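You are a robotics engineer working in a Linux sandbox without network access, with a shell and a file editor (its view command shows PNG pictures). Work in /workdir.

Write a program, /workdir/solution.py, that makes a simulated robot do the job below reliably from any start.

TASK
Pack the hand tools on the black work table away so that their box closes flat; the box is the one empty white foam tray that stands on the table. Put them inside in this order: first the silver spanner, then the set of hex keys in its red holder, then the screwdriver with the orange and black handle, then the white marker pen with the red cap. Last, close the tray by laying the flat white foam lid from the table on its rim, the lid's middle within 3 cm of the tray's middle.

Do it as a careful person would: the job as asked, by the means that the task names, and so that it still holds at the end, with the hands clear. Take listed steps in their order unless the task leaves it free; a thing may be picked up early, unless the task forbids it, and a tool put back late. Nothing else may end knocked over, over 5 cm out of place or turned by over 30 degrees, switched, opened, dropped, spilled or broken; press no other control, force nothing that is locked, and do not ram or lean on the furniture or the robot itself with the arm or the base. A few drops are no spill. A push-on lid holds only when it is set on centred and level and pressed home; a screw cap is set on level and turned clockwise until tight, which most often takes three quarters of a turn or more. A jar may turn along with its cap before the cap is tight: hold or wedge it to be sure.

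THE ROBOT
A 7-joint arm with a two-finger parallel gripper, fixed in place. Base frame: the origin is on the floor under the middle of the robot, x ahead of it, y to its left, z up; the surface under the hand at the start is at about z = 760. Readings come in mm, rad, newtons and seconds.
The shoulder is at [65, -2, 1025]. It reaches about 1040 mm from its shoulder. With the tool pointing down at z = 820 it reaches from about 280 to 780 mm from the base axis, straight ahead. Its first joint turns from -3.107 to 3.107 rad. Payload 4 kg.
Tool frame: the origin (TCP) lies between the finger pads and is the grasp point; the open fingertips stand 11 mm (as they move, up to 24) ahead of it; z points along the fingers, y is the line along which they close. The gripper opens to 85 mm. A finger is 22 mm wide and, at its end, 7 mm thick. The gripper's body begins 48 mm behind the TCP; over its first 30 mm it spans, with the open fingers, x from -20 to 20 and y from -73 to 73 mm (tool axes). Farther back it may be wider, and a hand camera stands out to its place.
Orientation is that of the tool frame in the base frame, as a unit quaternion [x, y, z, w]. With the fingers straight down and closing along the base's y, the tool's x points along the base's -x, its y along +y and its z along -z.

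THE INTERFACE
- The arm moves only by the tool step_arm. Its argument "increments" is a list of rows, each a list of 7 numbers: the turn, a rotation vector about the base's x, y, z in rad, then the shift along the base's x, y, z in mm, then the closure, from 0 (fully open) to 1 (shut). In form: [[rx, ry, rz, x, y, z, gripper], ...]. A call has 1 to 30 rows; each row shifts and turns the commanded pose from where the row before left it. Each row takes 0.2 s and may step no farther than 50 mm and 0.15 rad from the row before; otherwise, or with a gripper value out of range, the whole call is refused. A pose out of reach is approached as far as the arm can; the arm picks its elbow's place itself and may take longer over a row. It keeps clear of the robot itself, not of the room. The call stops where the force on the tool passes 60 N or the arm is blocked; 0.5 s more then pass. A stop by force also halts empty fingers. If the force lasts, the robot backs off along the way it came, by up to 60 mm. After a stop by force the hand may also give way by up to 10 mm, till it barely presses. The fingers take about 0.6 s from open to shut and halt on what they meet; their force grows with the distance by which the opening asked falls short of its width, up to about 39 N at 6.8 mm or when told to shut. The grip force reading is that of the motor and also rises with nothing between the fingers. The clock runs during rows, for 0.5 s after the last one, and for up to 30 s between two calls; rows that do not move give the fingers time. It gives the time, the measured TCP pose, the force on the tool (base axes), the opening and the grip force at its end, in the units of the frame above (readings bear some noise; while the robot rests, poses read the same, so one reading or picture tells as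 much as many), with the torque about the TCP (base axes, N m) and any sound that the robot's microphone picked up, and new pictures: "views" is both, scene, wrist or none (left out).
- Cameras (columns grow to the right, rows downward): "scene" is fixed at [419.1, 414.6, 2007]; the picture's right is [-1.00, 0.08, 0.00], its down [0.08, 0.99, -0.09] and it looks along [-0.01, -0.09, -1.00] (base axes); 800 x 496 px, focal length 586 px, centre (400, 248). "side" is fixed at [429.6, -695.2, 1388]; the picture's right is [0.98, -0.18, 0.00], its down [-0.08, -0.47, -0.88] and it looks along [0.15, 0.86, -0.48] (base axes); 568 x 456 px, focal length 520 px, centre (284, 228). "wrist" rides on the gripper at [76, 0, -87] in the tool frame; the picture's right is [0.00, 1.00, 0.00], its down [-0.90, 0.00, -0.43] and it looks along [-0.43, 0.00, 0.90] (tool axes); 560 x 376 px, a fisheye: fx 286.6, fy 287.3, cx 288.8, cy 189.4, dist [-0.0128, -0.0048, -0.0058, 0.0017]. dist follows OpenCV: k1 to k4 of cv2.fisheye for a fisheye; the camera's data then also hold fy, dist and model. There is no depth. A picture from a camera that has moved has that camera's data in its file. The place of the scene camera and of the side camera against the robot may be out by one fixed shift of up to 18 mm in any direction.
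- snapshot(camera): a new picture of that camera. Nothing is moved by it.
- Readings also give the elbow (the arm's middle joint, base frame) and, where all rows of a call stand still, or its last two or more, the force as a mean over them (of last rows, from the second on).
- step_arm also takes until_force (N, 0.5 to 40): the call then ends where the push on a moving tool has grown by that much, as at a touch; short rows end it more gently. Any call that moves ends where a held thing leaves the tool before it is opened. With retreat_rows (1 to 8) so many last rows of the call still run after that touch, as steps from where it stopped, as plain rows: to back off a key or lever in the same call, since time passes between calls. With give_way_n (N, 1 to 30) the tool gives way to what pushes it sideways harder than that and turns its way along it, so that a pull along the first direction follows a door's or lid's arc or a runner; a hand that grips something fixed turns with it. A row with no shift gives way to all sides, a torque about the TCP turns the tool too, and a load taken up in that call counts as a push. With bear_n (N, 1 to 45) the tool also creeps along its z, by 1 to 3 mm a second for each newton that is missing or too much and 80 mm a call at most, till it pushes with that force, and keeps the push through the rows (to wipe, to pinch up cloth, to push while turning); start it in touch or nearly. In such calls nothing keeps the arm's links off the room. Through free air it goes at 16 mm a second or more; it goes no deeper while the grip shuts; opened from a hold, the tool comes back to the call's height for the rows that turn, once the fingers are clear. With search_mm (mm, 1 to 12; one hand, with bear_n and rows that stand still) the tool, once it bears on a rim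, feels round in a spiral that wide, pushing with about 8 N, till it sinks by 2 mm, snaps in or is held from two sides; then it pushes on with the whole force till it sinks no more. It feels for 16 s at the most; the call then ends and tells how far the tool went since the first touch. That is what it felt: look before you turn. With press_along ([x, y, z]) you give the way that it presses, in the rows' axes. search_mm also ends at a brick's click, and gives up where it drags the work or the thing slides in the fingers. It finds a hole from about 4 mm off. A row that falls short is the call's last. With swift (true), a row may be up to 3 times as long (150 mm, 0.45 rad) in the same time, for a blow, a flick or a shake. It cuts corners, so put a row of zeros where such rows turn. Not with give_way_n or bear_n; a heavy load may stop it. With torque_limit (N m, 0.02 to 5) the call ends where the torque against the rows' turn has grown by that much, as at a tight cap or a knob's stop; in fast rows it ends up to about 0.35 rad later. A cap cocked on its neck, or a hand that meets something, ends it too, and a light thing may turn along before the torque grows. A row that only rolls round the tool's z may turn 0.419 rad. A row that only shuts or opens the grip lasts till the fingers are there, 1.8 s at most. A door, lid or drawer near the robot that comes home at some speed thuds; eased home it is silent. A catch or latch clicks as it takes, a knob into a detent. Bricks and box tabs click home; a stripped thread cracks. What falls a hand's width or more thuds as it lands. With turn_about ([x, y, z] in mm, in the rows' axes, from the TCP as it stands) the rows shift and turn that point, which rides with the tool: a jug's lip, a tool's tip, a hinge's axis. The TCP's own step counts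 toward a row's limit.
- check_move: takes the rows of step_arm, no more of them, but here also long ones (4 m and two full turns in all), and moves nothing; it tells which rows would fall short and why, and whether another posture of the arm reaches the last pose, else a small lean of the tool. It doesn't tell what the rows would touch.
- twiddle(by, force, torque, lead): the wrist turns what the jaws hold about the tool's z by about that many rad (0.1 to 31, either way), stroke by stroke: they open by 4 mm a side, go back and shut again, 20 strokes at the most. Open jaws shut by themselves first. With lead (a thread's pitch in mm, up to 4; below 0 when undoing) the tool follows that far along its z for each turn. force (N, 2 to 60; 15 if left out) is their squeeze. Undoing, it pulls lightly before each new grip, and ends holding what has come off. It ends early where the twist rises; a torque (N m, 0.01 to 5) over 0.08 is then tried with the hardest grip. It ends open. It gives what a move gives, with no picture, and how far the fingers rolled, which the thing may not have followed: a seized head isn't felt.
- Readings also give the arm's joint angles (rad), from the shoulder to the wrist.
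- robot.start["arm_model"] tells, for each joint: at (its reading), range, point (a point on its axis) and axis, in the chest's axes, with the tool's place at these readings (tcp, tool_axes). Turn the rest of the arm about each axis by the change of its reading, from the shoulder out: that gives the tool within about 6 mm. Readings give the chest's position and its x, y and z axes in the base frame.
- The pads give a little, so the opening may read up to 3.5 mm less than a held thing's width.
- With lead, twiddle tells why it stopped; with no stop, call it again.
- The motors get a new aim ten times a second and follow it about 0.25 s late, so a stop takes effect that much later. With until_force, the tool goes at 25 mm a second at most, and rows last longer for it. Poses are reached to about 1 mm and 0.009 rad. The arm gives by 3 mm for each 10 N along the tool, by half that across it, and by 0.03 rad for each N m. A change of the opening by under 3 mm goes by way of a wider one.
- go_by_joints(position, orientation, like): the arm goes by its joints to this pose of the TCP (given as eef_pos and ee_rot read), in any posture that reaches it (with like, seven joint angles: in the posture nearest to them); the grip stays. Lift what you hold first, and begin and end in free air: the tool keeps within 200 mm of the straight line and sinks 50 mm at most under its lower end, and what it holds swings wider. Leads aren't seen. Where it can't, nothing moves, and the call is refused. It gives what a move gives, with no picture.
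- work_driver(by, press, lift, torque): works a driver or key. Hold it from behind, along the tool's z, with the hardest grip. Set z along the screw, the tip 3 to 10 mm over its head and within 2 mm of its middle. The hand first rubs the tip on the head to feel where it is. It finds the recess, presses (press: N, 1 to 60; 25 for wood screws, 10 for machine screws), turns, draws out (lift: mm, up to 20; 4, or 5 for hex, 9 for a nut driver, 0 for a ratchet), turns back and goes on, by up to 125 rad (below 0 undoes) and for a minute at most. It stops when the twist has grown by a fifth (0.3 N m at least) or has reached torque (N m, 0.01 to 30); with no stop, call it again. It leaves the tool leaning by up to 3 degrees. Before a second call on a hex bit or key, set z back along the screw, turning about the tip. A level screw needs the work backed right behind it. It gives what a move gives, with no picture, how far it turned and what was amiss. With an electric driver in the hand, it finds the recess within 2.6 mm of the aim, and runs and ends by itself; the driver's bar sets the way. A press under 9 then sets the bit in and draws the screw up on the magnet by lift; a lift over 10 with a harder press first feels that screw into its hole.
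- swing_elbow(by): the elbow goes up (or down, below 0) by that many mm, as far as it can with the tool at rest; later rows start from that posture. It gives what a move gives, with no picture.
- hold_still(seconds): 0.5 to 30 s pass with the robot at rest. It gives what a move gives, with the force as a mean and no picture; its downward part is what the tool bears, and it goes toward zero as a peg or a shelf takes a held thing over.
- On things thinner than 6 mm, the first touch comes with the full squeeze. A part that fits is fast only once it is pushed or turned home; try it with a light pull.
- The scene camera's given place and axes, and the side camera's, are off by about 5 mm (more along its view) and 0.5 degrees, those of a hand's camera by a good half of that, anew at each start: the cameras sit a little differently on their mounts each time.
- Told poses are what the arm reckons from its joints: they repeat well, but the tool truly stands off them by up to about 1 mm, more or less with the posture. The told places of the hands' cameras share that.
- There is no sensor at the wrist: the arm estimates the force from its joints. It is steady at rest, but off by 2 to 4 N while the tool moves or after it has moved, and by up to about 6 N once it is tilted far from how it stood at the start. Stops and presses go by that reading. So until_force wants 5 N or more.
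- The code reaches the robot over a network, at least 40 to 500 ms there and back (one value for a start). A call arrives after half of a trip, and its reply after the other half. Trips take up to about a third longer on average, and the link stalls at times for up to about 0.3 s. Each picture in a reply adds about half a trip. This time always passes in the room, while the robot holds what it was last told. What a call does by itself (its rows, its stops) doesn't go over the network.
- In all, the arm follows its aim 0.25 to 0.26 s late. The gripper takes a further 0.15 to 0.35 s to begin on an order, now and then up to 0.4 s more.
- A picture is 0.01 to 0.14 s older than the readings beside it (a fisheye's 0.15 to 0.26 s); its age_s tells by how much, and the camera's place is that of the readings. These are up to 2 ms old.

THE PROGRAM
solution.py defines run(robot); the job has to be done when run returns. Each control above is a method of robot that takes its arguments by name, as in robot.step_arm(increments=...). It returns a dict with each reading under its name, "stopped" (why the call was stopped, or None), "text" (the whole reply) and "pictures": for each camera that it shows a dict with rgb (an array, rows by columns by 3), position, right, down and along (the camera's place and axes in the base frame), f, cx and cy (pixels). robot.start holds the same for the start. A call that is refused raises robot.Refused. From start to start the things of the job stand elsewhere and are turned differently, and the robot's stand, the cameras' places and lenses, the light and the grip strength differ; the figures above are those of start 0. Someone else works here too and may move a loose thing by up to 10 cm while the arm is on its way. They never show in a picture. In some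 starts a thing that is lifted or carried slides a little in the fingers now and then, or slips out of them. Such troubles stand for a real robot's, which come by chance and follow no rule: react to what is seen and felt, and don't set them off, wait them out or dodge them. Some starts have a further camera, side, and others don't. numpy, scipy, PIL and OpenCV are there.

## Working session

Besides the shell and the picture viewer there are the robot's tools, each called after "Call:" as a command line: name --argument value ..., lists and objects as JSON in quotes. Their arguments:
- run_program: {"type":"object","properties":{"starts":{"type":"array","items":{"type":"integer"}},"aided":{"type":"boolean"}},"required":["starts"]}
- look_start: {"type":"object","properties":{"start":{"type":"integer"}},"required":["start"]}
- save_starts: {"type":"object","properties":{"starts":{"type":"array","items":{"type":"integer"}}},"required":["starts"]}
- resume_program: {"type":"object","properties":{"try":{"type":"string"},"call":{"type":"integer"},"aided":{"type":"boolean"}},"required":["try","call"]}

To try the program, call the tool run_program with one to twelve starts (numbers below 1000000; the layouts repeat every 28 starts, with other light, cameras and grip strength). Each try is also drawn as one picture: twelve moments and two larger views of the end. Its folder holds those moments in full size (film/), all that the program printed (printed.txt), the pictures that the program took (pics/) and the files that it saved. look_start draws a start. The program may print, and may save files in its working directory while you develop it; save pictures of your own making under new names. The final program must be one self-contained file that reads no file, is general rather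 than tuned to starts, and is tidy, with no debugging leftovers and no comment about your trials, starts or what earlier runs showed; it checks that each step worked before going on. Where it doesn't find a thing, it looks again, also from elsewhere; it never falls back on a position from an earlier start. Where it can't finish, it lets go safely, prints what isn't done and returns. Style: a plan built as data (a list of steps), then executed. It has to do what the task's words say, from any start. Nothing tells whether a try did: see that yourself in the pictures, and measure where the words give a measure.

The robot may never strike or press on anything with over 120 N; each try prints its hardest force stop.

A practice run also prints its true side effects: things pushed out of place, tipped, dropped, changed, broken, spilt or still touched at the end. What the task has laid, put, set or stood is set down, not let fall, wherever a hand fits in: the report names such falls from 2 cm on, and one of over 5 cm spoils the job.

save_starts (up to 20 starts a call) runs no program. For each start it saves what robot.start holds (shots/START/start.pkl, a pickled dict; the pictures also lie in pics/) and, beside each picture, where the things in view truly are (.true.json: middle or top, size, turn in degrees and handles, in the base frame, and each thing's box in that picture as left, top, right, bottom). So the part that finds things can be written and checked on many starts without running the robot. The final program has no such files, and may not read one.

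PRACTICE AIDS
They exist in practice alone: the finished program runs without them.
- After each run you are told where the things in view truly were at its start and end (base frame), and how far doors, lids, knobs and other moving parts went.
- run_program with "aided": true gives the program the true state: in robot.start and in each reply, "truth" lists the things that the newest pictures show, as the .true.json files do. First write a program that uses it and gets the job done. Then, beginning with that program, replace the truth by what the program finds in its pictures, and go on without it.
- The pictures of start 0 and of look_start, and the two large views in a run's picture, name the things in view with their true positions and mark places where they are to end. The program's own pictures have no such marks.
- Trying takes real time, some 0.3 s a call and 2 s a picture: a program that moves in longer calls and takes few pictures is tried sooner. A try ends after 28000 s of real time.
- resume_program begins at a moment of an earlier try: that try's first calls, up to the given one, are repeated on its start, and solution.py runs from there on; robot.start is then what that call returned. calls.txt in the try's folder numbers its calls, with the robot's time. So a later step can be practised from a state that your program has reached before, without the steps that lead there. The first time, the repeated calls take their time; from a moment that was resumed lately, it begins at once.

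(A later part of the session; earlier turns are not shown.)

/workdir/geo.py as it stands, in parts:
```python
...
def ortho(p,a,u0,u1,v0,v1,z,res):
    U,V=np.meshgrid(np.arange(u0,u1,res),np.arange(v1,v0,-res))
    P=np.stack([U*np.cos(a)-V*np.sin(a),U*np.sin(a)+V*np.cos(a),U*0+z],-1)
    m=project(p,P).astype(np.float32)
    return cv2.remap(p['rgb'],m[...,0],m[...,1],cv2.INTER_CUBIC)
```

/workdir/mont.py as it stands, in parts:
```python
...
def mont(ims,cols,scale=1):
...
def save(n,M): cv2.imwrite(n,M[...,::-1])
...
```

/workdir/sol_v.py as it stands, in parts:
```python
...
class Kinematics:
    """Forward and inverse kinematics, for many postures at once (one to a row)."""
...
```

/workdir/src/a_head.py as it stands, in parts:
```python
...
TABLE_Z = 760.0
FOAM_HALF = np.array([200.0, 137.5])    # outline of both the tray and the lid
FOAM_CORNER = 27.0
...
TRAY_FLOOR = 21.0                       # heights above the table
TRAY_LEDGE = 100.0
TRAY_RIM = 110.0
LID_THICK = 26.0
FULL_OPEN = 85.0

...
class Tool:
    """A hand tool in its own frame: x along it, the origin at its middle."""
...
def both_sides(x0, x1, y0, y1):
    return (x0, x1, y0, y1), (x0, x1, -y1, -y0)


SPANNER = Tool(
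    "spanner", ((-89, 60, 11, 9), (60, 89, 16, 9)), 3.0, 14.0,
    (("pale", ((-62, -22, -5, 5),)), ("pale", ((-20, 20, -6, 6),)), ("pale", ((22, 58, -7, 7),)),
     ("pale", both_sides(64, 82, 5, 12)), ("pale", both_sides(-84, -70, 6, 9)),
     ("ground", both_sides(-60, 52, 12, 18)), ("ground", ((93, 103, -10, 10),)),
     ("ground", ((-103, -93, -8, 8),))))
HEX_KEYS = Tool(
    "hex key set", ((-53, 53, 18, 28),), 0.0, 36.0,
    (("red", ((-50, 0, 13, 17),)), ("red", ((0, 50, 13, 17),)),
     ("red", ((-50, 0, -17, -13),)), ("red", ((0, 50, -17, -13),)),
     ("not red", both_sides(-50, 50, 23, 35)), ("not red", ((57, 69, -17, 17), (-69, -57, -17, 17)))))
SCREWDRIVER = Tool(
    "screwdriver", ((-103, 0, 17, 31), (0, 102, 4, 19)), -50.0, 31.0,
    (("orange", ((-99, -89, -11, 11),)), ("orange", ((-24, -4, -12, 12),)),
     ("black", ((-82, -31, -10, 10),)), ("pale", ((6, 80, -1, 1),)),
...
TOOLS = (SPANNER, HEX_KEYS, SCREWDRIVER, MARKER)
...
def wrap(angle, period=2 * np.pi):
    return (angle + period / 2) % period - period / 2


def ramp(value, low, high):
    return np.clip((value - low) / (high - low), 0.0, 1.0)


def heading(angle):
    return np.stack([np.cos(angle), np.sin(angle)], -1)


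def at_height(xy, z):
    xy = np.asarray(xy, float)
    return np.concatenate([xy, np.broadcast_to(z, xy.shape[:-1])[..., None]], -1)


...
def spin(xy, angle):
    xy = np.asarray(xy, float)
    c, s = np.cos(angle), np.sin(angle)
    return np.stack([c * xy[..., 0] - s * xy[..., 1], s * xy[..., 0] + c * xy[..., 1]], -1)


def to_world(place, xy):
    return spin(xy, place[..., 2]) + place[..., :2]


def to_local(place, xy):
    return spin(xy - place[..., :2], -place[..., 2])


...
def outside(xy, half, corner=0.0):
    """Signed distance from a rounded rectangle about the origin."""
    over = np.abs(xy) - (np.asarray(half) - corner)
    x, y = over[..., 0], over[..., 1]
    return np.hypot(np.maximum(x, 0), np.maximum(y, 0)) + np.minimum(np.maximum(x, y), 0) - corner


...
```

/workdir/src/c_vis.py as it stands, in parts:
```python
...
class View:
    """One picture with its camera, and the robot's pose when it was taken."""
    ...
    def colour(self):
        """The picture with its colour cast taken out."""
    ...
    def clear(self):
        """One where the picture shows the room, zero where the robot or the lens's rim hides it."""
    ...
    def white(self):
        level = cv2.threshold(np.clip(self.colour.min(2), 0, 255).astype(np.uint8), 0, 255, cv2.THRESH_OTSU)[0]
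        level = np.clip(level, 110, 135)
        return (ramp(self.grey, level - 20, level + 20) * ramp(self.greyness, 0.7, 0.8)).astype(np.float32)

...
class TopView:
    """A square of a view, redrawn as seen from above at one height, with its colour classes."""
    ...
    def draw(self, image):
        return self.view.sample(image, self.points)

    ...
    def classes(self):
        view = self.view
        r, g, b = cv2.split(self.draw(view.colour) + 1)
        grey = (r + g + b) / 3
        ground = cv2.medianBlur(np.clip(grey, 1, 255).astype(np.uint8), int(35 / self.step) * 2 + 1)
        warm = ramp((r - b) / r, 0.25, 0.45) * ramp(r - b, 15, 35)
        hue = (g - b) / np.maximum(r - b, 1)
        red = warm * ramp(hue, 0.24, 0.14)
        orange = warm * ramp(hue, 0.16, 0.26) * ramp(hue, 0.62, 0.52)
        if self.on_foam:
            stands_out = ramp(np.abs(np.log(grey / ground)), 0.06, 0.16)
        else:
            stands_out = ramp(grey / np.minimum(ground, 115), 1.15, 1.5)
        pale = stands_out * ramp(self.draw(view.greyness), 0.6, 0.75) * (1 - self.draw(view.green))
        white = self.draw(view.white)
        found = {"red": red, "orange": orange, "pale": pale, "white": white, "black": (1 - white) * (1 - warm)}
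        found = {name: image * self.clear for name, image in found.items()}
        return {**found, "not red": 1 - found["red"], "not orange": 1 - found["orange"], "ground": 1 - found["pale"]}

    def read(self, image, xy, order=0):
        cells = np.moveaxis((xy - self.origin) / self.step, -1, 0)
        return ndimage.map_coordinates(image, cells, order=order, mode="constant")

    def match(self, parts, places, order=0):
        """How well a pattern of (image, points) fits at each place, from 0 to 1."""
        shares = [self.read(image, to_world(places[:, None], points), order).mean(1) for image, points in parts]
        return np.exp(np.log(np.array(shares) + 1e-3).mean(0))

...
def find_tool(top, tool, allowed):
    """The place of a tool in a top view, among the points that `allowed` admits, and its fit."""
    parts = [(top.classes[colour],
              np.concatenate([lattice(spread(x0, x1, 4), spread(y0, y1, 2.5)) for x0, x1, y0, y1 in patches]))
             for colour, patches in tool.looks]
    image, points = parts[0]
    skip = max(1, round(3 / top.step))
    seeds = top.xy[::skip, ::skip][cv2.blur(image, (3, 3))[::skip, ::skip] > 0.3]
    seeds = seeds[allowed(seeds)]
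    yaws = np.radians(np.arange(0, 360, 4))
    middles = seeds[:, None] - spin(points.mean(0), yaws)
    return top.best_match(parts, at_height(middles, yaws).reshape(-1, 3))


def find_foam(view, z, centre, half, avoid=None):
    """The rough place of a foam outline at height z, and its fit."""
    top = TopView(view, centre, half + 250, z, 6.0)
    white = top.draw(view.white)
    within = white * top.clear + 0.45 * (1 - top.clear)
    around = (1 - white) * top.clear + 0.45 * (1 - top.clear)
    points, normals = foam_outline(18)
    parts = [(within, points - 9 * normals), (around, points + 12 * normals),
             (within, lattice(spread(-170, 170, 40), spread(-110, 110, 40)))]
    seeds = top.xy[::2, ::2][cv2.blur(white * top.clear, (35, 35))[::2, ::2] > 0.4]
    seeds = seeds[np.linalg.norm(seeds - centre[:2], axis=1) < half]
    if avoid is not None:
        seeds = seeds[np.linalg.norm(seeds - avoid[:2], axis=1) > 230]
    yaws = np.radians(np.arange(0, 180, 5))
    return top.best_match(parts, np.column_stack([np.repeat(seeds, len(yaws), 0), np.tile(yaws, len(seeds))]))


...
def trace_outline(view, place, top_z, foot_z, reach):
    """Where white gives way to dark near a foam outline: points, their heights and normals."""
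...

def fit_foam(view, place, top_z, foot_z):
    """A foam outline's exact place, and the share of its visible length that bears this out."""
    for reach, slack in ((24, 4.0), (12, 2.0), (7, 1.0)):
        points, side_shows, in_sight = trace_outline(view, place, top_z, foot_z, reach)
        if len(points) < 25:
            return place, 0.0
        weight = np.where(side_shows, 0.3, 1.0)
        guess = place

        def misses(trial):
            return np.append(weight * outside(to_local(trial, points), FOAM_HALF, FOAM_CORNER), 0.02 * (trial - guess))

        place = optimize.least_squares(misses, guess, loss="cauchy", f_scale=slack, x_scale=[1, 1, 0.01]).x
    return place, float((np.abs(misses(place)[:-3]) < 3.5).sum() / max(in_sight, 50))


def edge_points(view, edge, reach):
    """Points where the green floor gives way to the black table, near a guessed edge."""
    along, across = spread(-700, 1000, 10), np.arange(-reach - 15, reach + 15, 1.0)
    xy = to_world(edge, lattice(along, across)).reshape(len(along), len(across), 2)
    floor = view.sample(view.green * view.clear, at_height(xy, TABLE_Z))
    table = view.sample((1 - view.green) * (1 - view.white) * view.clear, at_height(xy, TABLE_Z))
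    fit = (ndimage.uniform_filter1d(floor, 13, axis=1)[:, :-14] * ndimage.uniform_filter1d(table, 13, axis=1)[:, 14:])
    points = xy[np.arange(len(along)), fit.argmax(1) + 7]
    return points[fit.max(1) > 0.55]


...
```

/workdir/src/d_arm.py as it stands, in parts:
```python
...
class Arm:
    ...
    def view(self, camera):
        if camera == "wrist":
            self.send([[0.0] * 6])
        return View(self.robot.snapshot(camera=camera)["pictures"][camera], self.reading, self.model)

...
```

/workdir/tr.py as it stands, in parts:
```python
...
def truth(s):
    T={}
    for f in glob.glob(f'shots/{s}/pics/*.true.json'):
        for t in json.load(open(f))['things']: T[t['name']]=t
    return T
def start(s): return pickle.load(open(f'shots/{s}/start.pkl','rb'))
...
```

Call:
run_program --starts '[8,14,17,24,11,4]' --aided true

```text
start 8: the program ran to its end; ended at 23 s after 19 calls; force stops 0; side effects: none; picture: runs/006_start8/film.png
truly, at the start (base frame, mm): spanner middle [175.0, 627.0, 764.0], turned 133.0 degrees; tray near top [524.0, 614.0, 781.0], turned -45.0 degrees; hex key set middle [162.0, 564.0, 774.0], turned 135.0 degrees; cross screwdriver middle [418.0, 274.0, 775.0], turned 48.0 degrees; marker pen middle [547.0, 243.0, 769.0], turned 52.0 degrees; foam lid middle [863.0, 123.0, 773.0], turned -45.0 degrees; rim of the white tray top [524.0, 614.0, 870.0], turned -44.0 degrees
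truly, at the end (base frame, mm): spanner middle [175.0, 627.0, 764.0], turned 133.0 degrees; tray near top [524.0, 614.0, 781.0], turned -45.0 degrees; hex key set middle [162.0, 564.0, 774.0], turned 135.0 degrees; cross screwdriver middle [418.0, 274.0, 775.0], turned 48.0 degrees; marker pen middle [547.0, 243.0, 769.0], turned 52.0 degrees; foam lid middle [863.0, 123.0, 773.0], turned -45.0 degrees; rim of the white tray top [524.0, 614.0, 870.0], turned -44.0 degrees; sponge middle [215.0, 781.0, 776.0]; spray bottle middle [113.0, 919.0, 895.0], turned -135.0 degrees; spray bottle trigger middle [139.0, 945.0, 985.0], turned to -0.0 degrees (shut 0.0, open 20.0); wiping cloth middle [336.0, 884.0, 761.0], its own corners [[207.0, 888.0, 761.0], [328.0, 759.0, 761.0], [458.0, 879.0, 761.0], [337.0, 1008.0, 761.0]], 100% lying open; white tray middle [524.0, 614.0, 815.0], turned -45.0 degrees
truly, parts that move: spray bottle trigger turns from 0 (shut) to 20 (open) degrees: -0 at the start, -0 to -0 on the way, -0 at the end

start 14: the program ran to its end; ended at 26 s after 19 calls; force stops 0; side effects: none; picture: runs/006_start14/film.png
truly, at the start (base frame, mm): spanner middle [-9.0, 671.0, 764.0], turned 106.0 degrees; tray near top [518.0, 608.0, 781.0], turned 44.0 degrees; hex key set middle [108.0, 513.0, 774.0], turned -127.0 degrees; cross screwdriver middle [271.0, 260.0, 775.0], turned -99.0 degrees; marker pen middle [508.0, 276.0, 769.0], turned -143.0 degrees; foam lid middle [578.0, -8.0, 773.0], turned -45.0 degrees; rim of the white tray top [518.0, 608.0, 870.0], turned 45.0 degrees; white tray middle [518.0, 608.0, 815.0], turned 44.0 degrees
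truly, at the end (base frame, mm): spanner middle [-9.0, 671.0, 764.0], turned 106.0 degrees; tray near top [518.0, 608.0, 781.0], turned 44.0 degrees; hex key set middle [108.0, 513.0, 774.0], turned -127.0 degrees; cross screwdriver middle [271.0, 260.0, 775.0], turned -99.0 degrees; marker pen middle [508.0, 276.0, 769.0], turned -143.0 degrees; foam lid middle [578.0, -8.0, 773.0], turned -45.0 degrees; rim of the white tray top [518.0, 608.0, 870.0], turned 45.0 degrees; sponge middle [110.0, 746.0, 776.0]; spray bottle middle [7.0, 884.0, 895.0], turned -135.0 degrees; spray bottle trigger middle [33.0, 910.0, 985.0], turned to -0.0 degrees (shut 0.0, open 20.0); wiping cloth middle [230.0, 849.0, 761.0], its own corners [[101.0, 852.0, 761.0], [222.0, 723.0, 761.0], [353.0, 844.0, 761.0], [232.0, 973.0, 761.0]], 100% lying open
truly, parts that move: spray bottle trigger turns from 0 (shut) to 20 (open) degrees: -0 at the start, -0 to -0 on the way, -0 at the end

start 17: the program ran to its end; ended at 33 s after 20 calls; force stops 0; side effects: none; picture: runs/006_start17/film.png
truly, at the start (base frame, mm): spanner middle [372.0, 431.0, 764.0], turned 14.0 degrees; tray near top [730.0, 30.0, 781.0], turned -90.0 degrees; hex key set middle [501.0, 48.0, 774.0], turned -95.0 degrees; cross screwdriver middle [425.0, -154.0, 775.0], turned 173.0 degrees; marker pen middle [441.0, -91.0, 769.0], turned 177.0 degrees; foam lid middle [528.0, -628.0, 773.0], turned -90.0 degrees; rim of the white tray top [730.0, 30.0, 870.0], turned -89.0 degrees
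truly, at the end (base frame, mm): spanner middle [372.0, 431.0, 764.0], turned 14.0 degrees; tray near top [730.0, 30.0, 781.0], turned -90.0 degrees; hex key set middle [501.0, 48.0, 774.0], turned -95.0 degrees; cross screwdriver middle [425.0, -154.0, 775.0], turned 173.0 degrees; marker pen middle [441.0, -91.0, 769.0], turned 177.0 degrees; foam lid middle [528.0, -628.0, 773.0], turned -90.0 degrees; rim of the white tray top [730.0, 30.0, 870.0], turned -89.0 degrees; sponge middle [605.0, 400.0, 776.0]; spray bottle middle [630.0, 570.0, 895.0], turned 180.0 degrees

start 24: the program ran to its end; ended at 24 s after 19 calls; force stops 0; side effects: none; picture: runs/006_start24/film.png
truly, at the start (base frame, mm): spanner middle [138.0, 490.0, 764.0], turned 142.0 degrees; tray near top [673.0, 546.0, 781.0], turned 70.0 degrees; hex key set middle [288.0, 567.0, 774.0], turned 121.0 degrees; cross screwdriver middle [496.0, 328.0, 775.0], turned -50.0 degrees; marker pen middle [476.0, 125.0, 769.0], turned 117.0 degrees; foam lid middle [867.0, 117.0, 773.0], turned -45.0 degrees; rim of the white tray top [673.0, 546.0, 870.0], turned 72.0 degrees
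truly, at the end (base frame, mm): spanner middle [138.0, 490.0, 764.0], turned 142.0 degrees; tray near top [673.0, 546.0, 781.0], turned 70.0 degrees; hex key set middle [288.0, 567.0, 774.0], turned 121.0 degrees; cross screwdriver middle [496.0, 328.0, 775.0], turned -50.0 degrees; marker pen middle [476.0, 125.0, 769.0], turned 117.0 degrees; foam lid middle [867.0, 117.0, 773.0], turned -45.0 degrees; rim of the white tray top [673.0, 546.0, 870.0], turned 72.0 degrees; sponge middle [251.0, 746.0, 776.0]; spray bottle middle [148.0, 884.0, 895.0], turned -135.0 degrees
truly, parts that move: spray bottle trigger turns from 0 (shut) to 20 (open) degrees: -0 at the start, -0 to -0 on the way, -0 at the end

start 11: the program ran to its end; ended at 27 s after 19 calls; force stops 0; side effects: none; picture: runs/006_start11/film.png
truly, at the start (base frame, mm): spanner middle [146.0, 425.0, 764.0], turned -20.0 degrees; tray near top [503.0, 522.0, 781.0], turned 137.0 degrees; hex key set middle [255.0, 252.0, 774.0], turned 62.0 degrees; cross screwdriver middle [332.0, 198.0, 775.0], turned -149.0 degrees; marker pen middle [430.0, 144.0, 769.0], turned -161.0 degrees; foam lid middle [778.0, -25.0, 773.0], turned -45.0 degrees; rim of the white tray top [503.0, 522.0, 870.0], turned 138.0 degrees; white tray middle [503.0, 522.0, 815.0], turned 137.0 degrees
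truly, at the end (base frame, mm): spanner middle [146.0, 425.0, 764.0], turned -20.0 degrees; tray near top [503.0, 522.0, 781.0], turned 137.0 degrees; hex key set middle [255.0, 252.0, 774.0], turned 62.0 degrees; cross screwdriver middle [332.0, 198.0, 775.0], turned -149.0 degrees; marker pen middle [430.0, 144.0, 769.0], turned -161.0 degrees; foam lid middle [778.0, -25.0, 773.0], turned -45.0 degrees; rim of the white tray top [503.0, 522.0, 870.0], turned 138.0 degrees; sponge middle [145.0, 711.0, 776.0]; white tray middle [503.0, 522.0, 815.0], turned 137.0 degrees

start 4: the program ran to its end; ended at 25 s after 19 calls; force stops 0; side effects: none; picture: runs/006_start4/film.png
truly, at the start (base frame, mm): spanner middle [156.0, 412.0, 764.0], turned 91.0 degrees; tray near top [565.0, 538.0, 781.0], turned -45.0 degrees; hex key set middle [342.0, 475.0, 774.0], turned 7.0 degrees; cross screwdriver middle [417.0, 290.0, 775.0], turned 45.0 degrees; marker pen middle [725.0, 303.0, 769.0], turned 98.0 degrees; foam lid middle [576.0, 100.0, 773.0], turned -45.0 degrees; rim of the white tray top [565.0, 538.0, 870.0], turned -44.0 degrees
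truly, at the end (base frame, mm): spanner middle [156.0, 412.0, 764.0], turned 91.0 degrees; tray near top [565.0, 538.0, 781.0], turned -45.0 degrees; hex key set middle [342.0, 475.0, 774.0], turned 7.0 degrees; cross screwdriver middle [417.0, 290.0, 775.0], turned 45.0 degrees; marker pen middle [725.0, 303.0, 769.0], turned 98.0 degrees; foam lid middle [576.0, 100.0, 773.0], turned -45.0 degrees; rim of the white tray top [565.0, 538.0, 870.0], turned -44.0 degrees; sponge middle [215.0, 711.0, 776.0]
```

```bash
cd /workdir; cat runs/006_start14/log.txt | cut -c1-200; ls -la runs/006_start14; grep -c TRUE runs/006*/log.txt; df -h .
```

```text
      TRUE spanner [-9, 671, 764, 106, 1]
      TRUE hex key set [108, 513, 774, -127, 0]
      TRUE cross screwd [271, 260, 775, -99, 0]
      TRUE marker pen [508, 276, 769, -143, 0]
      TRUE foam lid [578, -8, 773, -45, 0]
      TRUE rim of the w [518, 608, 870, 45, 0]
   1 step 24  5.8 [480.7, 559.5, 1101.4] F [-1, -1, 0] w 85.2 0 q 1.0 0.7 0.3 0.7 -0.3 1.4 0.1 
   2 step 1  6.7 [480.6, 559.2, 1101.2] F [-1, -1, 0] w 85.2 0 q 1.0 0.7 0.3 0.7 -0.3 1.4 0.1 
   3 snap wrist
   4 snap scene
   5 step 18  11.6 [534.0, -7.1, 1067.3] F [-2, 0, -1] w 85.2 0 q 0.5 0.2 0.7 1.6 -0.2 1.0 0.2 
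   6 step 1  12.4 [534.3, -6.6, 1066.5] F [-2, -1, -1] w 85.2 0 q 0.5 0.2 0.7 1.6 -0.2 1.0 0.2 
   7 snap wrist
   8 step 9  15.2 [482.3, 248.1, 943.0] F [-1, -1, 0] w 85.2 0 q 0.8 0.4 0.4 1.8 -0.3 0.7 0.2 
   9 step 1  16.0 [482.3, 247.5, 943.6] F [0, -1, 0] w 85.2 0 q 0.8 0.4 0.4 1.8 -0.3 0.7 0.2 
   10 snap wrist
   11 step 8  18.6 [250.4, 222.1, 950.5] F [0, -1, 0] w 85.2 0 q 1.1 -0.1 0.2 2.3 0.1 0.6 -0.1 
   12 step 1  19.4 [250.8, 222.4, 950.5] F [0, 0, -1] w 85.2 0 q 1.1 -0.1 0.2 2.3 0.1 0.6 -0.1 
   13 snap wrist
   14 step 9  22.2 [95.8, 455.5, 948.9] F [-1, 0, 0] w 85.2 0 q 1.5 0.3 0.0 1.9 -0.0 0.6 0.0 
      TRUE sponge [110, 746, 776, 0, 0]
      TRUE spray bottle [7, 884, 895, -135, 0]
   15 step 1  23.0 [97.2, 455.2, 948.7] F [-1, -1, 0] w 85.2 0 q 1.5 0.3 0.0 1.9 -0.0 0.6 0.0 
   16 snap wrist
   17 step 6  25.3 [-0.9, 621.3, 938.4] F [0, -2, 0] w 85.2 0 q 1.7 0.6 -0.0 1.4 0.0 0.8 -0.0 
      TRUE spray bottle [33, 910, 985, 0, 0]
      TRUE wiping cloth [230, 849, 761, 0, 0]
   18 step 1  26.1 [-0.7, 621.2, 938.8] F [0, -2, 0] w 85.2 0 q 1.7 0.6 -0.0 1.4 0.0 0.8 -0.0 
   19 snap wrist
total 2212
drwxr-xr-x  4 agent agent    4096 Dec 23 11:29 .
drwxr-xr-x 14 agent agent    4096 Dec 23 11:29 ..
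-rw-r--r--  1 agent agent     348 Jan  1  1970 calls.txt
drwxr-xr-x  2 agent agent    4096 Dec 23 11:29 film
-rw-r--r--  1 agent agent 1280934 Jan  1  1970 film.png
-rw-r--r--  1 agent agent    1712 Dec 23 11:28 log.txt
drwxr-xr-x  2 agent agent    4096 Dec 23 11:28 pics
-rw-r--r--  1 agent agent       0 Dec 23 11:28 printed.txt
-rw-r--r--  1 agent agent   33750 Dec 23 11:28 solution.py
-rw-r--r--  1 agent agent  919056 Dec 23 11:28 views.pkl
runs/006_start11/log.txt:7
runs/006_start14/log.txt:10
runs/006_start17/log.txt:8
runs/006_start24/log.txt:10
runs/006_start4/log.txt:8
runs/006_start8/log.txt:10
Filesystem      Size  Used Avail Use% Mounted on
/dev/vda        252G  1.7G   80G   2% /
```

```bash
cd /workdir; cat > vw.py <<'E'
import pickle,cv2,numpy as np
def views(d):
    out=[]
    try:f=open(d+'/views.pkl','rb')
    except: return out
    while True:
        try:n,c,p,r,T=pickle.load(f)
        except EOFError:return out
        p['rgb']=cv2.imdecode(p['rgb'],1);out.append((n,c,p,r,T))
if __name__=='__main__':
    import sys;from mont import *
    ims=[]
    for a in sys.argv[1:]:
        d,_,ns=a.partition(':')
        for n,c,p,r,T in views('runs/'+d):
            if (ns=='' and c=='wrist') or str(n) in ns.split(','): ims.append(lab(p['rgb'] if c=='wrist' else cv2.resize(p['rgb'],(560,347),interpolation=cv2.INTER_AREA),n))
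    save('v/a.png',mont(ims,3 if len(ims)<10 else 4,1 if len(ims)<10 else .75))
E
python3 vw.py 006_start24 006_start8
```

```text
(no output)
```

View /workdir/v/a.png

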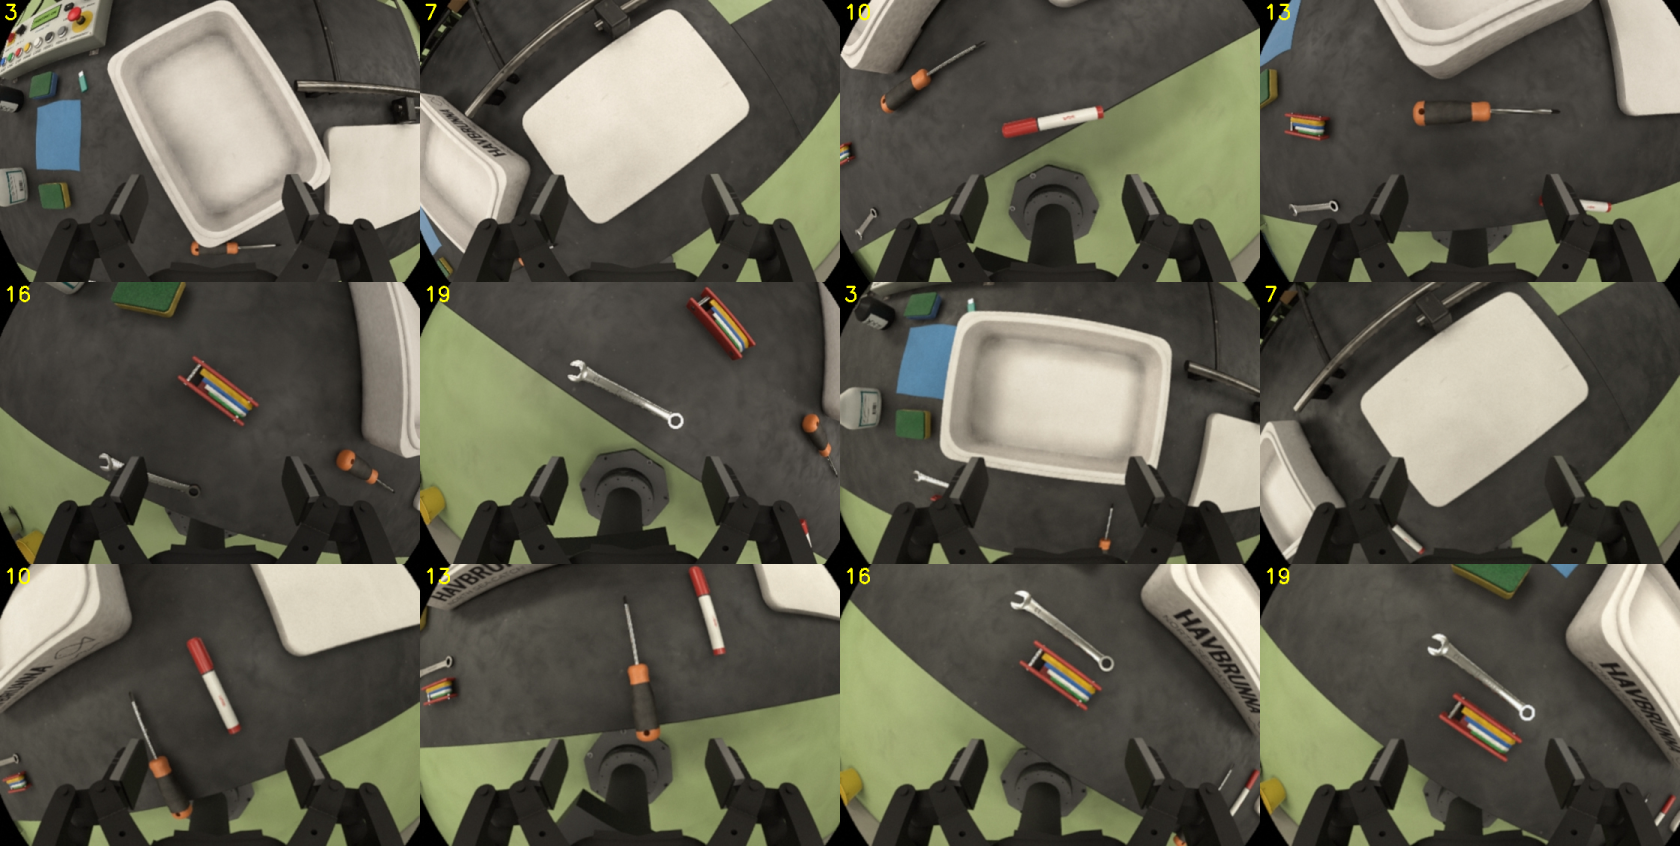

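```bash
cd /workdir; python3 - <<'E'
import re
s=open('src/a_head.py').read()
a=s.index('SPANNER = Tool(');b=s.index('SCREWDRIVER = Tool(')
s=s[:a]+'''SPANNER = Tool(
    "spanner", ((-89, 60, 11, 9), (60, 89, 16, 9)), 3.0, 14.0,
    (("pale", ((-62, -22, -5, 5),)), ("pale", ((-20, 20, -6, 6),)), ("pale", ((22, 58, -7, 7),)),
     ("pale", ((64, 80, 8, 13),)), ("pale", ((64, 80, -13, -8),)),
     ("pale", both_sides(-84, -70, 7, 10) + ((-88, -85, -4, 4),)),
     ("ground", ((-60, 52, 12, 20),)), ("ground", ((-60, 52, -20, -12),)),
     ("ground", ((92, 104, -10, 10), (78, 86, -2, 2))), ("ground", ((-104, -92, -8, 8), (-80, -76, -2, 2))),
     ("not red", ((-90, -30, -8, 8),)), ("not red", ((30, 90, -8, 8),))))
HEX_KEYS = Tool(
    "hex key set", ((-53, 53, 18, 28),), 0.0, 36.0,
    (("red-framed", ((-18, 18, -17, 17),)), ("red-framed", ((-52, -22, -17, 17),)),
     ("red-framed", ((22, 52, -17, 17),)),
     ("not red", both_sides(-50, 50, 20, 38)), ("not red", ((55, 71, -18, 18), (-71, -55, -18, 18)))))
'''+s[b:]
open('src/a_head.py','w').write(s)
s=open('src/c_vis.py').read()
a=s.index('        found = {"red": red');b=s.index('    def read(self')
s=s[:a]+'''        found = {"red": red, "not red": 1 - red, "red-framed": self.framed(red > 0.4), "orange": orange,
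                 "not orange": 1 - orange, "pale": pale, "ground": 1 - pale, "white": white,
                 "black": (1 - white) * (1 - warm)}
        return {name: self.unless_hidden(image, 0.8 if name.startswith(("not", "ground")) else 0.4)
                for name, image in found.items()}

    def unless_hidden(self, image, doubt):
        return image * self.clear + doubt * (1 - self.clear)

    def framed(self, mask):
        """The hulls of groups of patches that lie close together."""
        size = int(14 / self.step) * 2 + 1
        groups, _ = ndimage.label(cv2.dilate(mask.astype(np.uint8), cv2.getStructuringElement(cv2.MORPH_ELLIPSE, (size, size))))
        hulls = np.zeros(mask.shape, np.float32)
        for rows, columns in ndimage.value_indices(groups * mask, ignore_value=0).values():
            cv2.fillConvexPoly(hulls, cv2.convexHull(np.column_stack([columns, rows]).astype(np.int32)), 1.0)
        return hulls

'''+s[b:]
s=s.replace('''        return np.exp(np.log(np.array(shares) + 1e-3).mean(0))''','''        return ((np.array(shares) + 1e-3) ** -2).mean(0) ** -0.5''')
s=s.replace('''    within = white * top.clear + 0.45 * (1 - top.clear)
    around = (1 - white) * top.clear + 0.45 * (1 - top.clear)
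''','''    within, around = top.unless_hidden(white, 0.45), top.unless_hidden(1 - white, 0.45)
''')
s=s.replace("cv2.blur(image, (3, 3))[::skip, ::skip] > 0.3]","cv2.blur(image * top.clear, (3, 3))[::skip, ::skip] > 0.3]")
a=s.index('def edge_points')
s=s[:a]+'''def floor_border(view):
    """Points where the dark table hides the green floor, as seen from above the table."""
    top = TopView(view, view.eye, 600, TABLE_Z, 2.0)
    green = cv2.GaussianBlur(top.draw(view.green), (0, 0), 1.0)
    usable = cv2.erode(top.clear * (1 - top.draw(view.white)), np.ones((9, 9))) > 0.3
    floor = (green > 0.5).astype(np.uint8)
    border = (floor > cv2.erode(floor, cv2.getStructuringElement(cv2.MORPH_CROSS, (3, 3)))) & usable
    points, to_floor = top.xy[border], np.stack(np.gradient(green), -1)[border]
    to_floor /= np.linalg.norm(to_floor, axis=1, keepdims=True) + 1e-9
    return points[(((points - view.eye[:2]) * to_floor).sum(1) > 10) & ((points * to_floor).sum(1) < -150)]


def find_edge(points):
    """The table's near edge: a place on it whose x runs along it and whose y points across the table."""
    bearings = np.radians(np.arange(-120, 120, 0.5))
    bins = np.arange(150, 650, 4.0)
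    votes = np.array([np.histogram(points @ heading(bearing), bins)[0] for bearing in bearings], float)
    row, column = np.unravel_index(ndimage.uniform_filter1d(votes, 3, axis=1).argmax(), votes.shape)
    edge = at_height(heading(bearings[row]) * (bins[column] + 2), bearings[row] - np.pi / 2)
    along, across = to_local(edge, points).T
    chosen = np.abs(across) < 9
    if chosen.sum() < 100 or np.ptp(along[chosen]) < 400:
        return None
    slope, offset = np.polyfit(along[chosen], across[chosen], 1)
    return np.append(to_world(edge, np.array([0, offset])), edge[2] + np.arctan(slope))


'''
open('src/c_vis.py','w').write(s)
E
cat src/[abc]*.py > sol_v.py; cat > t2.py <<'E'
from sol_v import *;from tr import *;import time,sys,glob;from vw import views
N={'spanner':'spanner','hex key set':'hex key set','screwdriver':'cross screwdriver','marker pen':'marker pen'}
def err(p,t,per=360):
    if p is None: return np.array([999,999,0])
    return np.r_[to_local(np.array([t[0],t[1],np.radians(t[3])]),p[:2]),wrap(np.degrees(p[2])-t[3],per)]
F=lambda e:'%4.1f %4.1f %4.1f'%tuple(e)
k=Kinematics(start(0))
if __name__=='__main__':
 for d in sorted(glob.glob('runs/006*')):
    V=[(View(p,r,k),T) for n,c,p,r,T in views(d) if c=='wrist'];T=V[0][1];V=[v for v,_ in V]
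    t=T['rim of the white tray'];a,fa=find_foam(V[0],860,np.array(t[:2]),150);a,f=fit_foam(V[0],a,860,765);o=f"{d[-7:]} T {F(err(a,t,180))} {fa:.2f} {f:.2f}"
    t=T['foam lid'];a,fa=find_foam(V[1],785,np.array(t[:2]),150);a,f=fit_foam(V[1],a,784,762);o+=f" L {F(err(a,t,180))} {fa:.2f} {f:.2f}"
    e=find_edge(np.concatenate([floor_border(v) for v in V]));o+=f" E {np.hypot(*e[:2]):.0f} {np.degrees(e[2]):.1f}"
    for tool,v in zip(TOOLS[::-1],V[2:]):
        t=T[N[tool.name]];p,f=find_tool(TopView(v,t,260,760+tool.height/2,1.5),tool,lambda xy:xy[:,0]<1e9);o+=f" | {F(err(p,t,180))} {f:.2f}"
    print(o)
 good={t.name:[] for t in TOOLS};bad={t.name:[] for t in TOOLS}
 for s in range(40):
    d=start(s);T={n:(*t.get('centre',t.get('top')),t.get('yaw',0)) for n,t in truth(s).items()};v=View(d['pictures']['scene'],d,k)
    top=TopView(v,(350,200),750,772,2.5);t=T['tray near'];a=np.array([t[0],t[1],np.radians(t[3])])
    for t in TOOLS:
        al=lambda xy:(np.hypot(*xy.T)<950)&(outside(to_local(a,xy),FOAM_HALF)>0)
        p,f=find_tool(top,t,al);tt=T[N[t.name]]
        if np.hypot(*err(p,tt)[:2])<45: good[t.name].append(round(float(f),2))
        else: print(s,t.name,'miss',round(f,2))
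        p,f=find_tool(top,t,lambda xy:al(xy)&(np.linalg.norm(xy-tt[:2],axis=1)>120));bad[t.name].append(round(float(f),2))
 for n in good:print(n,sorted(good[n])[:8],sorted(bad[n])[-8:])
E
python3 t2.py
```

```text
start11 T  5.7 -2.4 -0.8 0.94 0.58 L -0.0  1.0  0.2 0.97 0.99 E 298 -44.7 |  3.9 -0.9 -0.1 1.00 | -2.9 -2.6 -0.1 0.93 |  0.1  2.7  0.6 0.98 | -2.5 -0.8  0.9 0.87
start14 T -0.3  1.4 -1.4 0.92 1.01 L -2.5  2.9  0.2 0.96 0.53 E 302 -44.9 |  2.6  1.2 -0.4 0.99 | -0.4  0.4 -0.1 0.99 | -0.1 -0.3 -0.1 0.99 |  1.5  0.7 -0.0 0.94
start17 T -1.5  2.7 -1.3 0.95 1.00 L -1.8  5.4 -0.3 0.96 0.51 E 304 -89.8 | -0.1  0.8 -0.7 1.00 | -3.8 -1.1 -1.0 0.97 | -2.0  2.3 -0.7 0.99 | 14.9 -2.2  4.9 0.51
start24 T  0.7  0.2 -1.3 0.93 0.96 L -4.2  4.4 -0.0 0.97 0.52 E 403 -44.6 |  3.8  0.6  0.1 1.00 | -2.1  0.0 -0.0 0.95 |  0.9  1.8  0.1 1.00 |  2.6  0.9  0.9 0.91Traceback (most recent call last):
  File "/workdir/t2.py", line 13, in <module>
    e=find_edge(np.concatenate([floor_border(v) for v in V]));o+=f" E {np.hypot(*e[:2]):.0f} {np.degrees(e[2]):.1f}"
                                                                                 ~^^^^
TypeError: 'NoneType' object is not subscriptable
```

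```bash
cd /workdir; cat > t3.py <<'E'
from t2 import *;from mont import *
for d in sorted(glob.glob('runs/006*')):
    V=[(View(p,r,k),T) for n,c,p,r,T in views(d) if c=='wrist'];T=V[0][1];V=[v for v,_ in V];o=d[-7:]
    for v,n,z,z0,dy in ((V[0],'rim of the white tray',860,765,-1.1),(V[1],'foam lid',784,762,0)):
        t=T[n];pl=np.array([t[0],t[1],np.radians(t[3]+dy)])
        P,sh,_=trace_outline(v,pl,z,z0,14);L=to_local(pl,P)
        m=lambda a:np.median(a) if len(a) else np.nan
        e=[m(L[(np.abs(L[:,1])<100)&(L[:,0]*s>0),0]) for s in(-1,1)]+[m(L[(np.abs(L[:,0])<160)&(L[:,1]*s>0),1]) for s in(-1,1)]
        o+=' | size %.1f %.1f c %.1f %.1f sh %d'%(e[1]-e[0],e[3]-e[2],(e[0]+e[1])/2,(e[2]+e[3])/2,sh.sum())
    print(o,[len(floor_border(v)) for v in V])
ims=[]
for d,i in (('runs/006_start17',5),('runs/006_start4',5)):
    n,c,p,r,T=[x for x in views(d) if x[1]=='wrist'][i];v=View(p,r,k)
    top=TopView(v,T['spanner'],260,764,1.5)
    ims+=[(p['rgb']*(.5+.5*v.clear[...,None])).astype(np.uint8),(v.green*255).astype(np.uint8),(top.classes['pale']*255).astype(np.uint8)]
    print(v.colour[200,280]/(p['rgb'][200,280]+1),v.colour[200,60],v.colour[60,300])
save('v/a.png',mont(ims,3))
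E
python3 t3.py
```

```text
start11 | size 408.0 280.0 c 2.0 0.0 sh 0 | size 402.5 276.0 c -0.8 1.0 sh 0 [33, 73, 37, 18, 29, 37]
start14 | size 398.5 273.5 c -0.3 1.2 sh 0 | size 394.0 270.0 c 0.5 0.5 sh 0 [39, 95, 0, 186, 53, 26]
start17 | size 398.5 273.5 c -1.7 3.2 sh 0 | size 394.5 270.5 c 0.8 3.2 sh 0 [39, 168, 63, 79, 19, 95]
start24 | size 397.0 273.0 c 2.0 1.0 sh 0 | size 393.5 269.5 c -0.8 1.7 sh 0 [28, 70, 105, 117, 3, 61]
_start4 | size 394.5 271.0 c -5.3 0.5 sh 0 | size 390.5 268.0 c -4.8 3.5 sh 0 [29, 51, 0, 15, 11, 38]
_start8 | size 399.5 274.5 c -3.3 -0.3 sh 0 | size 395.5 271.5 c -4.8 1.3 sh 0 [31, 142, 102, 113, 35, 5]
[0.94755554 1.0186244  1.0362142 ] [142.13333  154.83092  113.983574] [66.32889 66.21059 66.31771]
[0.97793305 1.0041988  1.0183724 ] [152.55756  169.7096   127.296555] [64.54358  64.26872  65.175835]
```

View /workdir/v/a.png

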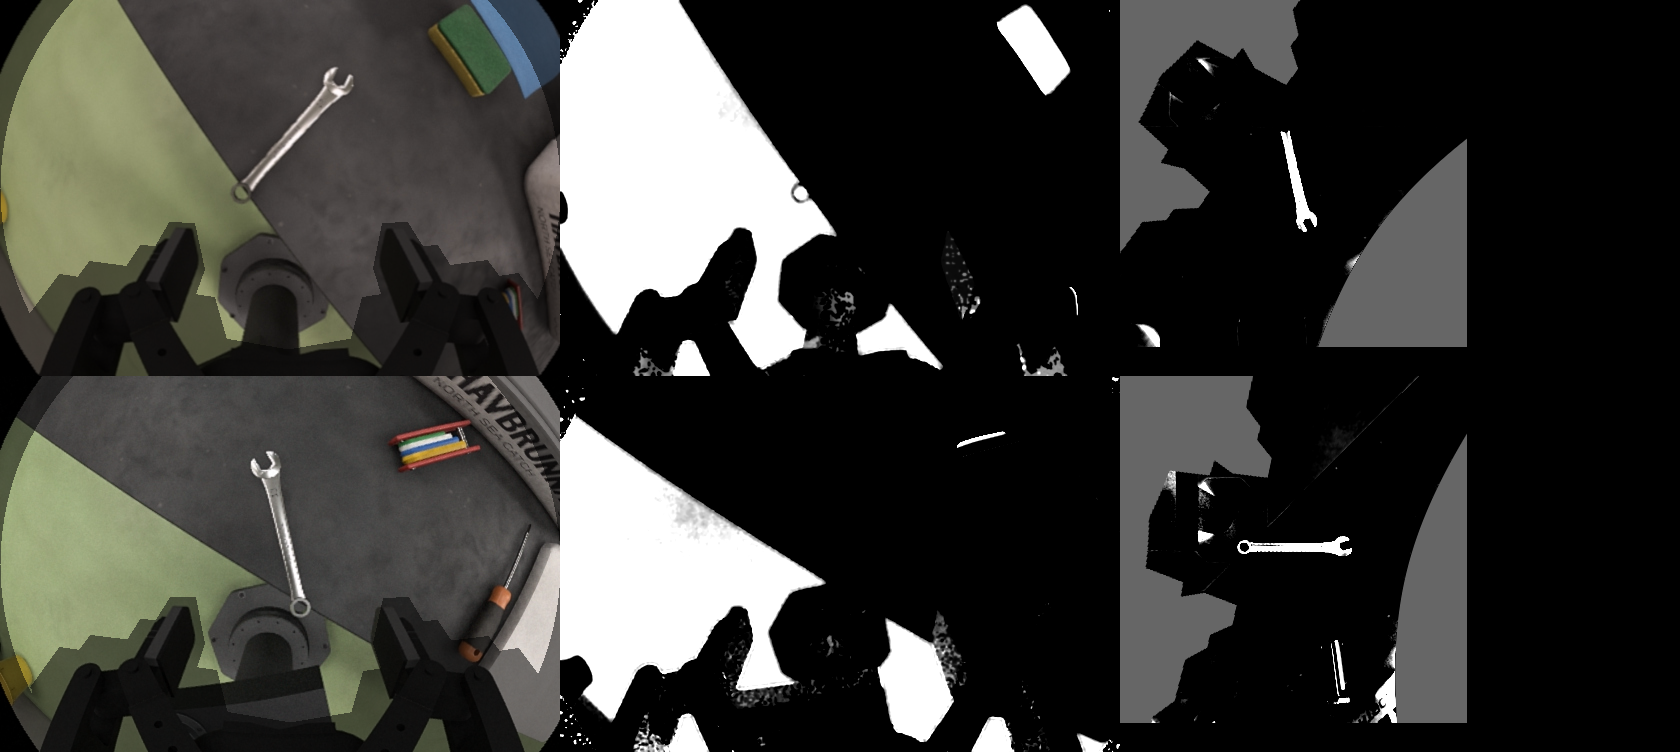

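```bash
cd /workdir; python3 - <<'E'
s=open('src/a_head.py').read()
a=s.index('    (("pale", ((-62');b=s.index('     ("ground", ((-60, 52, 12')
s=s[:a]+'''    (("pale", ((-20, 20, -6, 6),)), ("pale", ((-56, -22, -5, 5),)), ("pale", ((22, 56, -7, 7),)),
     ("pale", both_sides(64, 80, 8, 13) + ((58, 64, -7, 7),)),
     ("pale", both_sides(-84, -70, 7, 10) + ((-88, -85, -4, 4), (-66, -54, -5, 5))),
'''+s[b:]
s=s.replace("TRAY_LEDGE = 100.0","TRAY_LEDGE = 99.0")
s=s.replace("LID_THICK = 26.0","LID_THICK = 26.0\nLID_WIDEST = 20.0                       # where its rounded edge shows against the table")
open('src/a_head.py','w').write(s)
s=open('src/c_vis.py').read()
s=s.replace("* ramp(self.greyness, 0.7, 0.8)).astype","* ramp(self.greyness, 0.78, 0.86)).astype")
a=s.index('def fit_foam');b=s.index('def floor_border')
s=s[:a]+'''def fit_foam(view, place, top_z, foot_z):
    """A foam outline's exact place, and the share of its visible length that bears this out.

    The height is fitted along with the place, as the cameras' distances are not exactly known.
    """
    guess = fitted = np.append(place, 0.0)
    for reach, slack in ((24, 4.0), (12, 2.0), (7, 1.0)):
        lift = fitted[3]
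        points, side_shows, in_sight = trace_outline(view, fitted[:3], top_z + lift, foot_z + lift, reach)
        if len(points) < 25:
            return place, 0.0
        weight = np.where(side_shows, 0.3, 1.0)
        slant = (view.eye[:2] - points) / (view.eye[2] - top_z)

        def misses(trial):
            local = to_local(trial[:3], points + slant * (trial[3] - lift))
            return np.append(weight * outside(local, FOAM_HALF, FOAM_CORNER), [0.02, 0.02, 0.02, 0.1] * (trial - guess))

        bounds = np.array([np.inf, np.inf, np.inf, 12 if view.on_hand else 35])
        fitted = optimize.least_squares(misses, fitted, loss="cauchy", f_scale=slack, x_scale=[1, 1, 0.01, 1],
                                        bounds=(-bounds, bounds)).x
    return fitted[:3], float((np.abs(misses(fitted)[:-4]) < 3).sum() / max(in_sight, 50))


'''+s[b:]
open('src/c_vis.py','w').write(s)
E
cat src/[abc]*.py > sol_v.py; sed -i "s/a,784,762/a,780,763/; s/T {F(err(a,t,180))}/T {F(err(a,t,180)+[0,0,1.1])}/" t2.py; python3 t2.py
```

```text
start11 T  1.9 -0.0  0.3 0.94 1.00 L -0.8  1.1  0.3 0.97 1.00 E 298 -44.7 |  4.3 -1.0 -0.1 0.99 | -2.9 -2.6 -0.1 0.93 |  0.1  2.7  0.6 0.98 | -2.5 -1.1  0.6 0.92
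start14 T -0.2  1.5 -0.3 0.92 1.00 L  0.3  0.6  0.1 0.97 1.00 E 302 -44.9 |  2.6  1.2 -0.4 0.99 | -0.4  0.4 -0.1 0.99 | -0.1 -0.3 -0.1 0.99 |  1.6  0.5  0.0 0.95
start17 T -1.6  3.1 -0.2 0.95 1.00 L  1.4  3.4 -0.3 0.97 1.00 E 305 -89.9 | -0.1  0.8 -0.7 0.99 | -3.8 -1.1 -1.0 0.97 | -2.0  2.3 -0.7 0.99 |  4.7  2.2  0.3 0.71
start24 T  2.2  0.6 -0.3 0.93 0.96 L -0.2  2.3  0.1 0.97 1.00 E 403 -44.7 |  3.8  0.6  0.1 0.99 | -2.1  0.0 -0.0 0.95 |  0.9  1.8  0.1 1.00 |  2.7  0.4  0.6 0.94
_start4 T -5.3  0.5 -0.0 0.92 0.98 L -4.7  3.5 -0.1 0.96 1.00 E 353 -44.7 |  6.1  2.1 -0.9 0.99 | -0.1  4.2 -0.7 0.99 | -3.9  3.0  0.1 1.00 |  3.7  4.2 -0.4 0.92
_start8 T -3.5 -0.3 -0.1 0.94 1.00 L -4.5  1.8  0.2 0.97 1.00 E 403 -44.5 |  3.3  4.1 -0.6 0.99 | -0.9  2.1 -0.6 0.99 |  2.1  0.7  0.1 0.99 |  3.2  0.8 -0.1 0.95
2 spanner miss 0.75
4 screwdriver miss 0.58
8 screwdriver miss 0.0
11 spanner miss 0.77
14 marker pen miss 0.44
16 spanner miss 0.68
17 spanner miss 0.77
18 spanner miss 0.75
20 spanner miss 0.73
36 screwdriver miss 0.52
spanner [0.75, 0.79, 0.84, 0.85, 0.85, 0.87, 0.88, 0.89] [0.77, 0.77, 0.77, 0.77, 0.78, 0.78, 0.79, 0.81]
hex key set [0.57, 0.59, 0.63, 0.64, 0.74, 0.77, 0.9, 0.95] [0.13, 0.13, 0.16, 0.16, 0.34, 0.5, 0.52, 0.56]
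screwdriver [0.64, 0.79, 0.89, 0.92, 0.92, 0.94, 0.95, 0.95] [0.47, 0.47, 0.48, 0.5, 0.51, 0.51, 0.97, 0.98]
marker pen [0.64, 0.69, 0.94, 0.96, 0.96, 0.97, 0.97, 0.97] [0.53, 0.53, 0.54, 0.54, 0.56, 0.59, 0.6, 0.62]
```

```bash
cd /workdir; cat > t3.py <<'E'
from t2 import *;from mont import *;from geo import ortho
ims=[]
def crop(pic,p,t):
    a=p[2];u,v=spin(p[:2],-a);o=ortho(pic,a,u-130,u+130,v-35,v+35,766,0.7);cv2.putText(o,t,(2,12),0,.45,(255,255,0));return o
for s in (2,11,16,17,18,20,0,4,27,29,30):
    d=start(s);T={n:(*t.get('centre',t.get('top')),t.get('yaw',0)) for n,t in truth(s).items()};v=View(d['pictures']['scene'],d,k)
    top=TopView(v,(350,200),750,766,2.5);t=T['tray near'];a=np.array([t[0],t[1],np.radians(t[3])])
    al=lambda xy:(np.hypot(*xy.T)<950)&(outside(to_local(a,xy),FOAM_HALF)>0);tt=T['spanner']
    p,f=find_tool(top,SPANNER,lambda xy:al(xy)&(np.linalg.norm(xy-tt[:2],axis=1)<40));ims.append(crop(v.camera,p,'%d %.2f'%(s,f)))
    p,f=find_tool(top,SPANNER,lambda xy:al(xy)&(np.linalg.norm(xy-tt[:2],axis=1)>120));ims.append(crop(v.camera,p,'bad %.2f'%f))
save('v/a.png',mont(ims,4))
E
python3 t3.py
```

```text
Traceback (most recent call last):
  File "/workdir/t3.py", line 9, in <module>
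    p,f=find_tool(top,SPANNER,lambda xy:al(xy)&(np.linalg.norm(xy-tt[:2],axis=1)<40));ims.append(crop(v.camera,p,'%d %.2f'%(s,f)))
                                                                                                 ~~~~^^^^^^^^^^^^^^^^^^^^^^^^^^^^
  File "/workdir/t3.py", line 4, in crop
    a=p[2];u,v=spin(p[:2],-a);o=ortho(pic,a,u-130,u+130,v-35,v+35,766,0.7);cv2.putText(o,t,(2,12),0,.45,(255,255,0));return o
      ~^^^
TypeError: 'NoneType' object is not subscriptable
```

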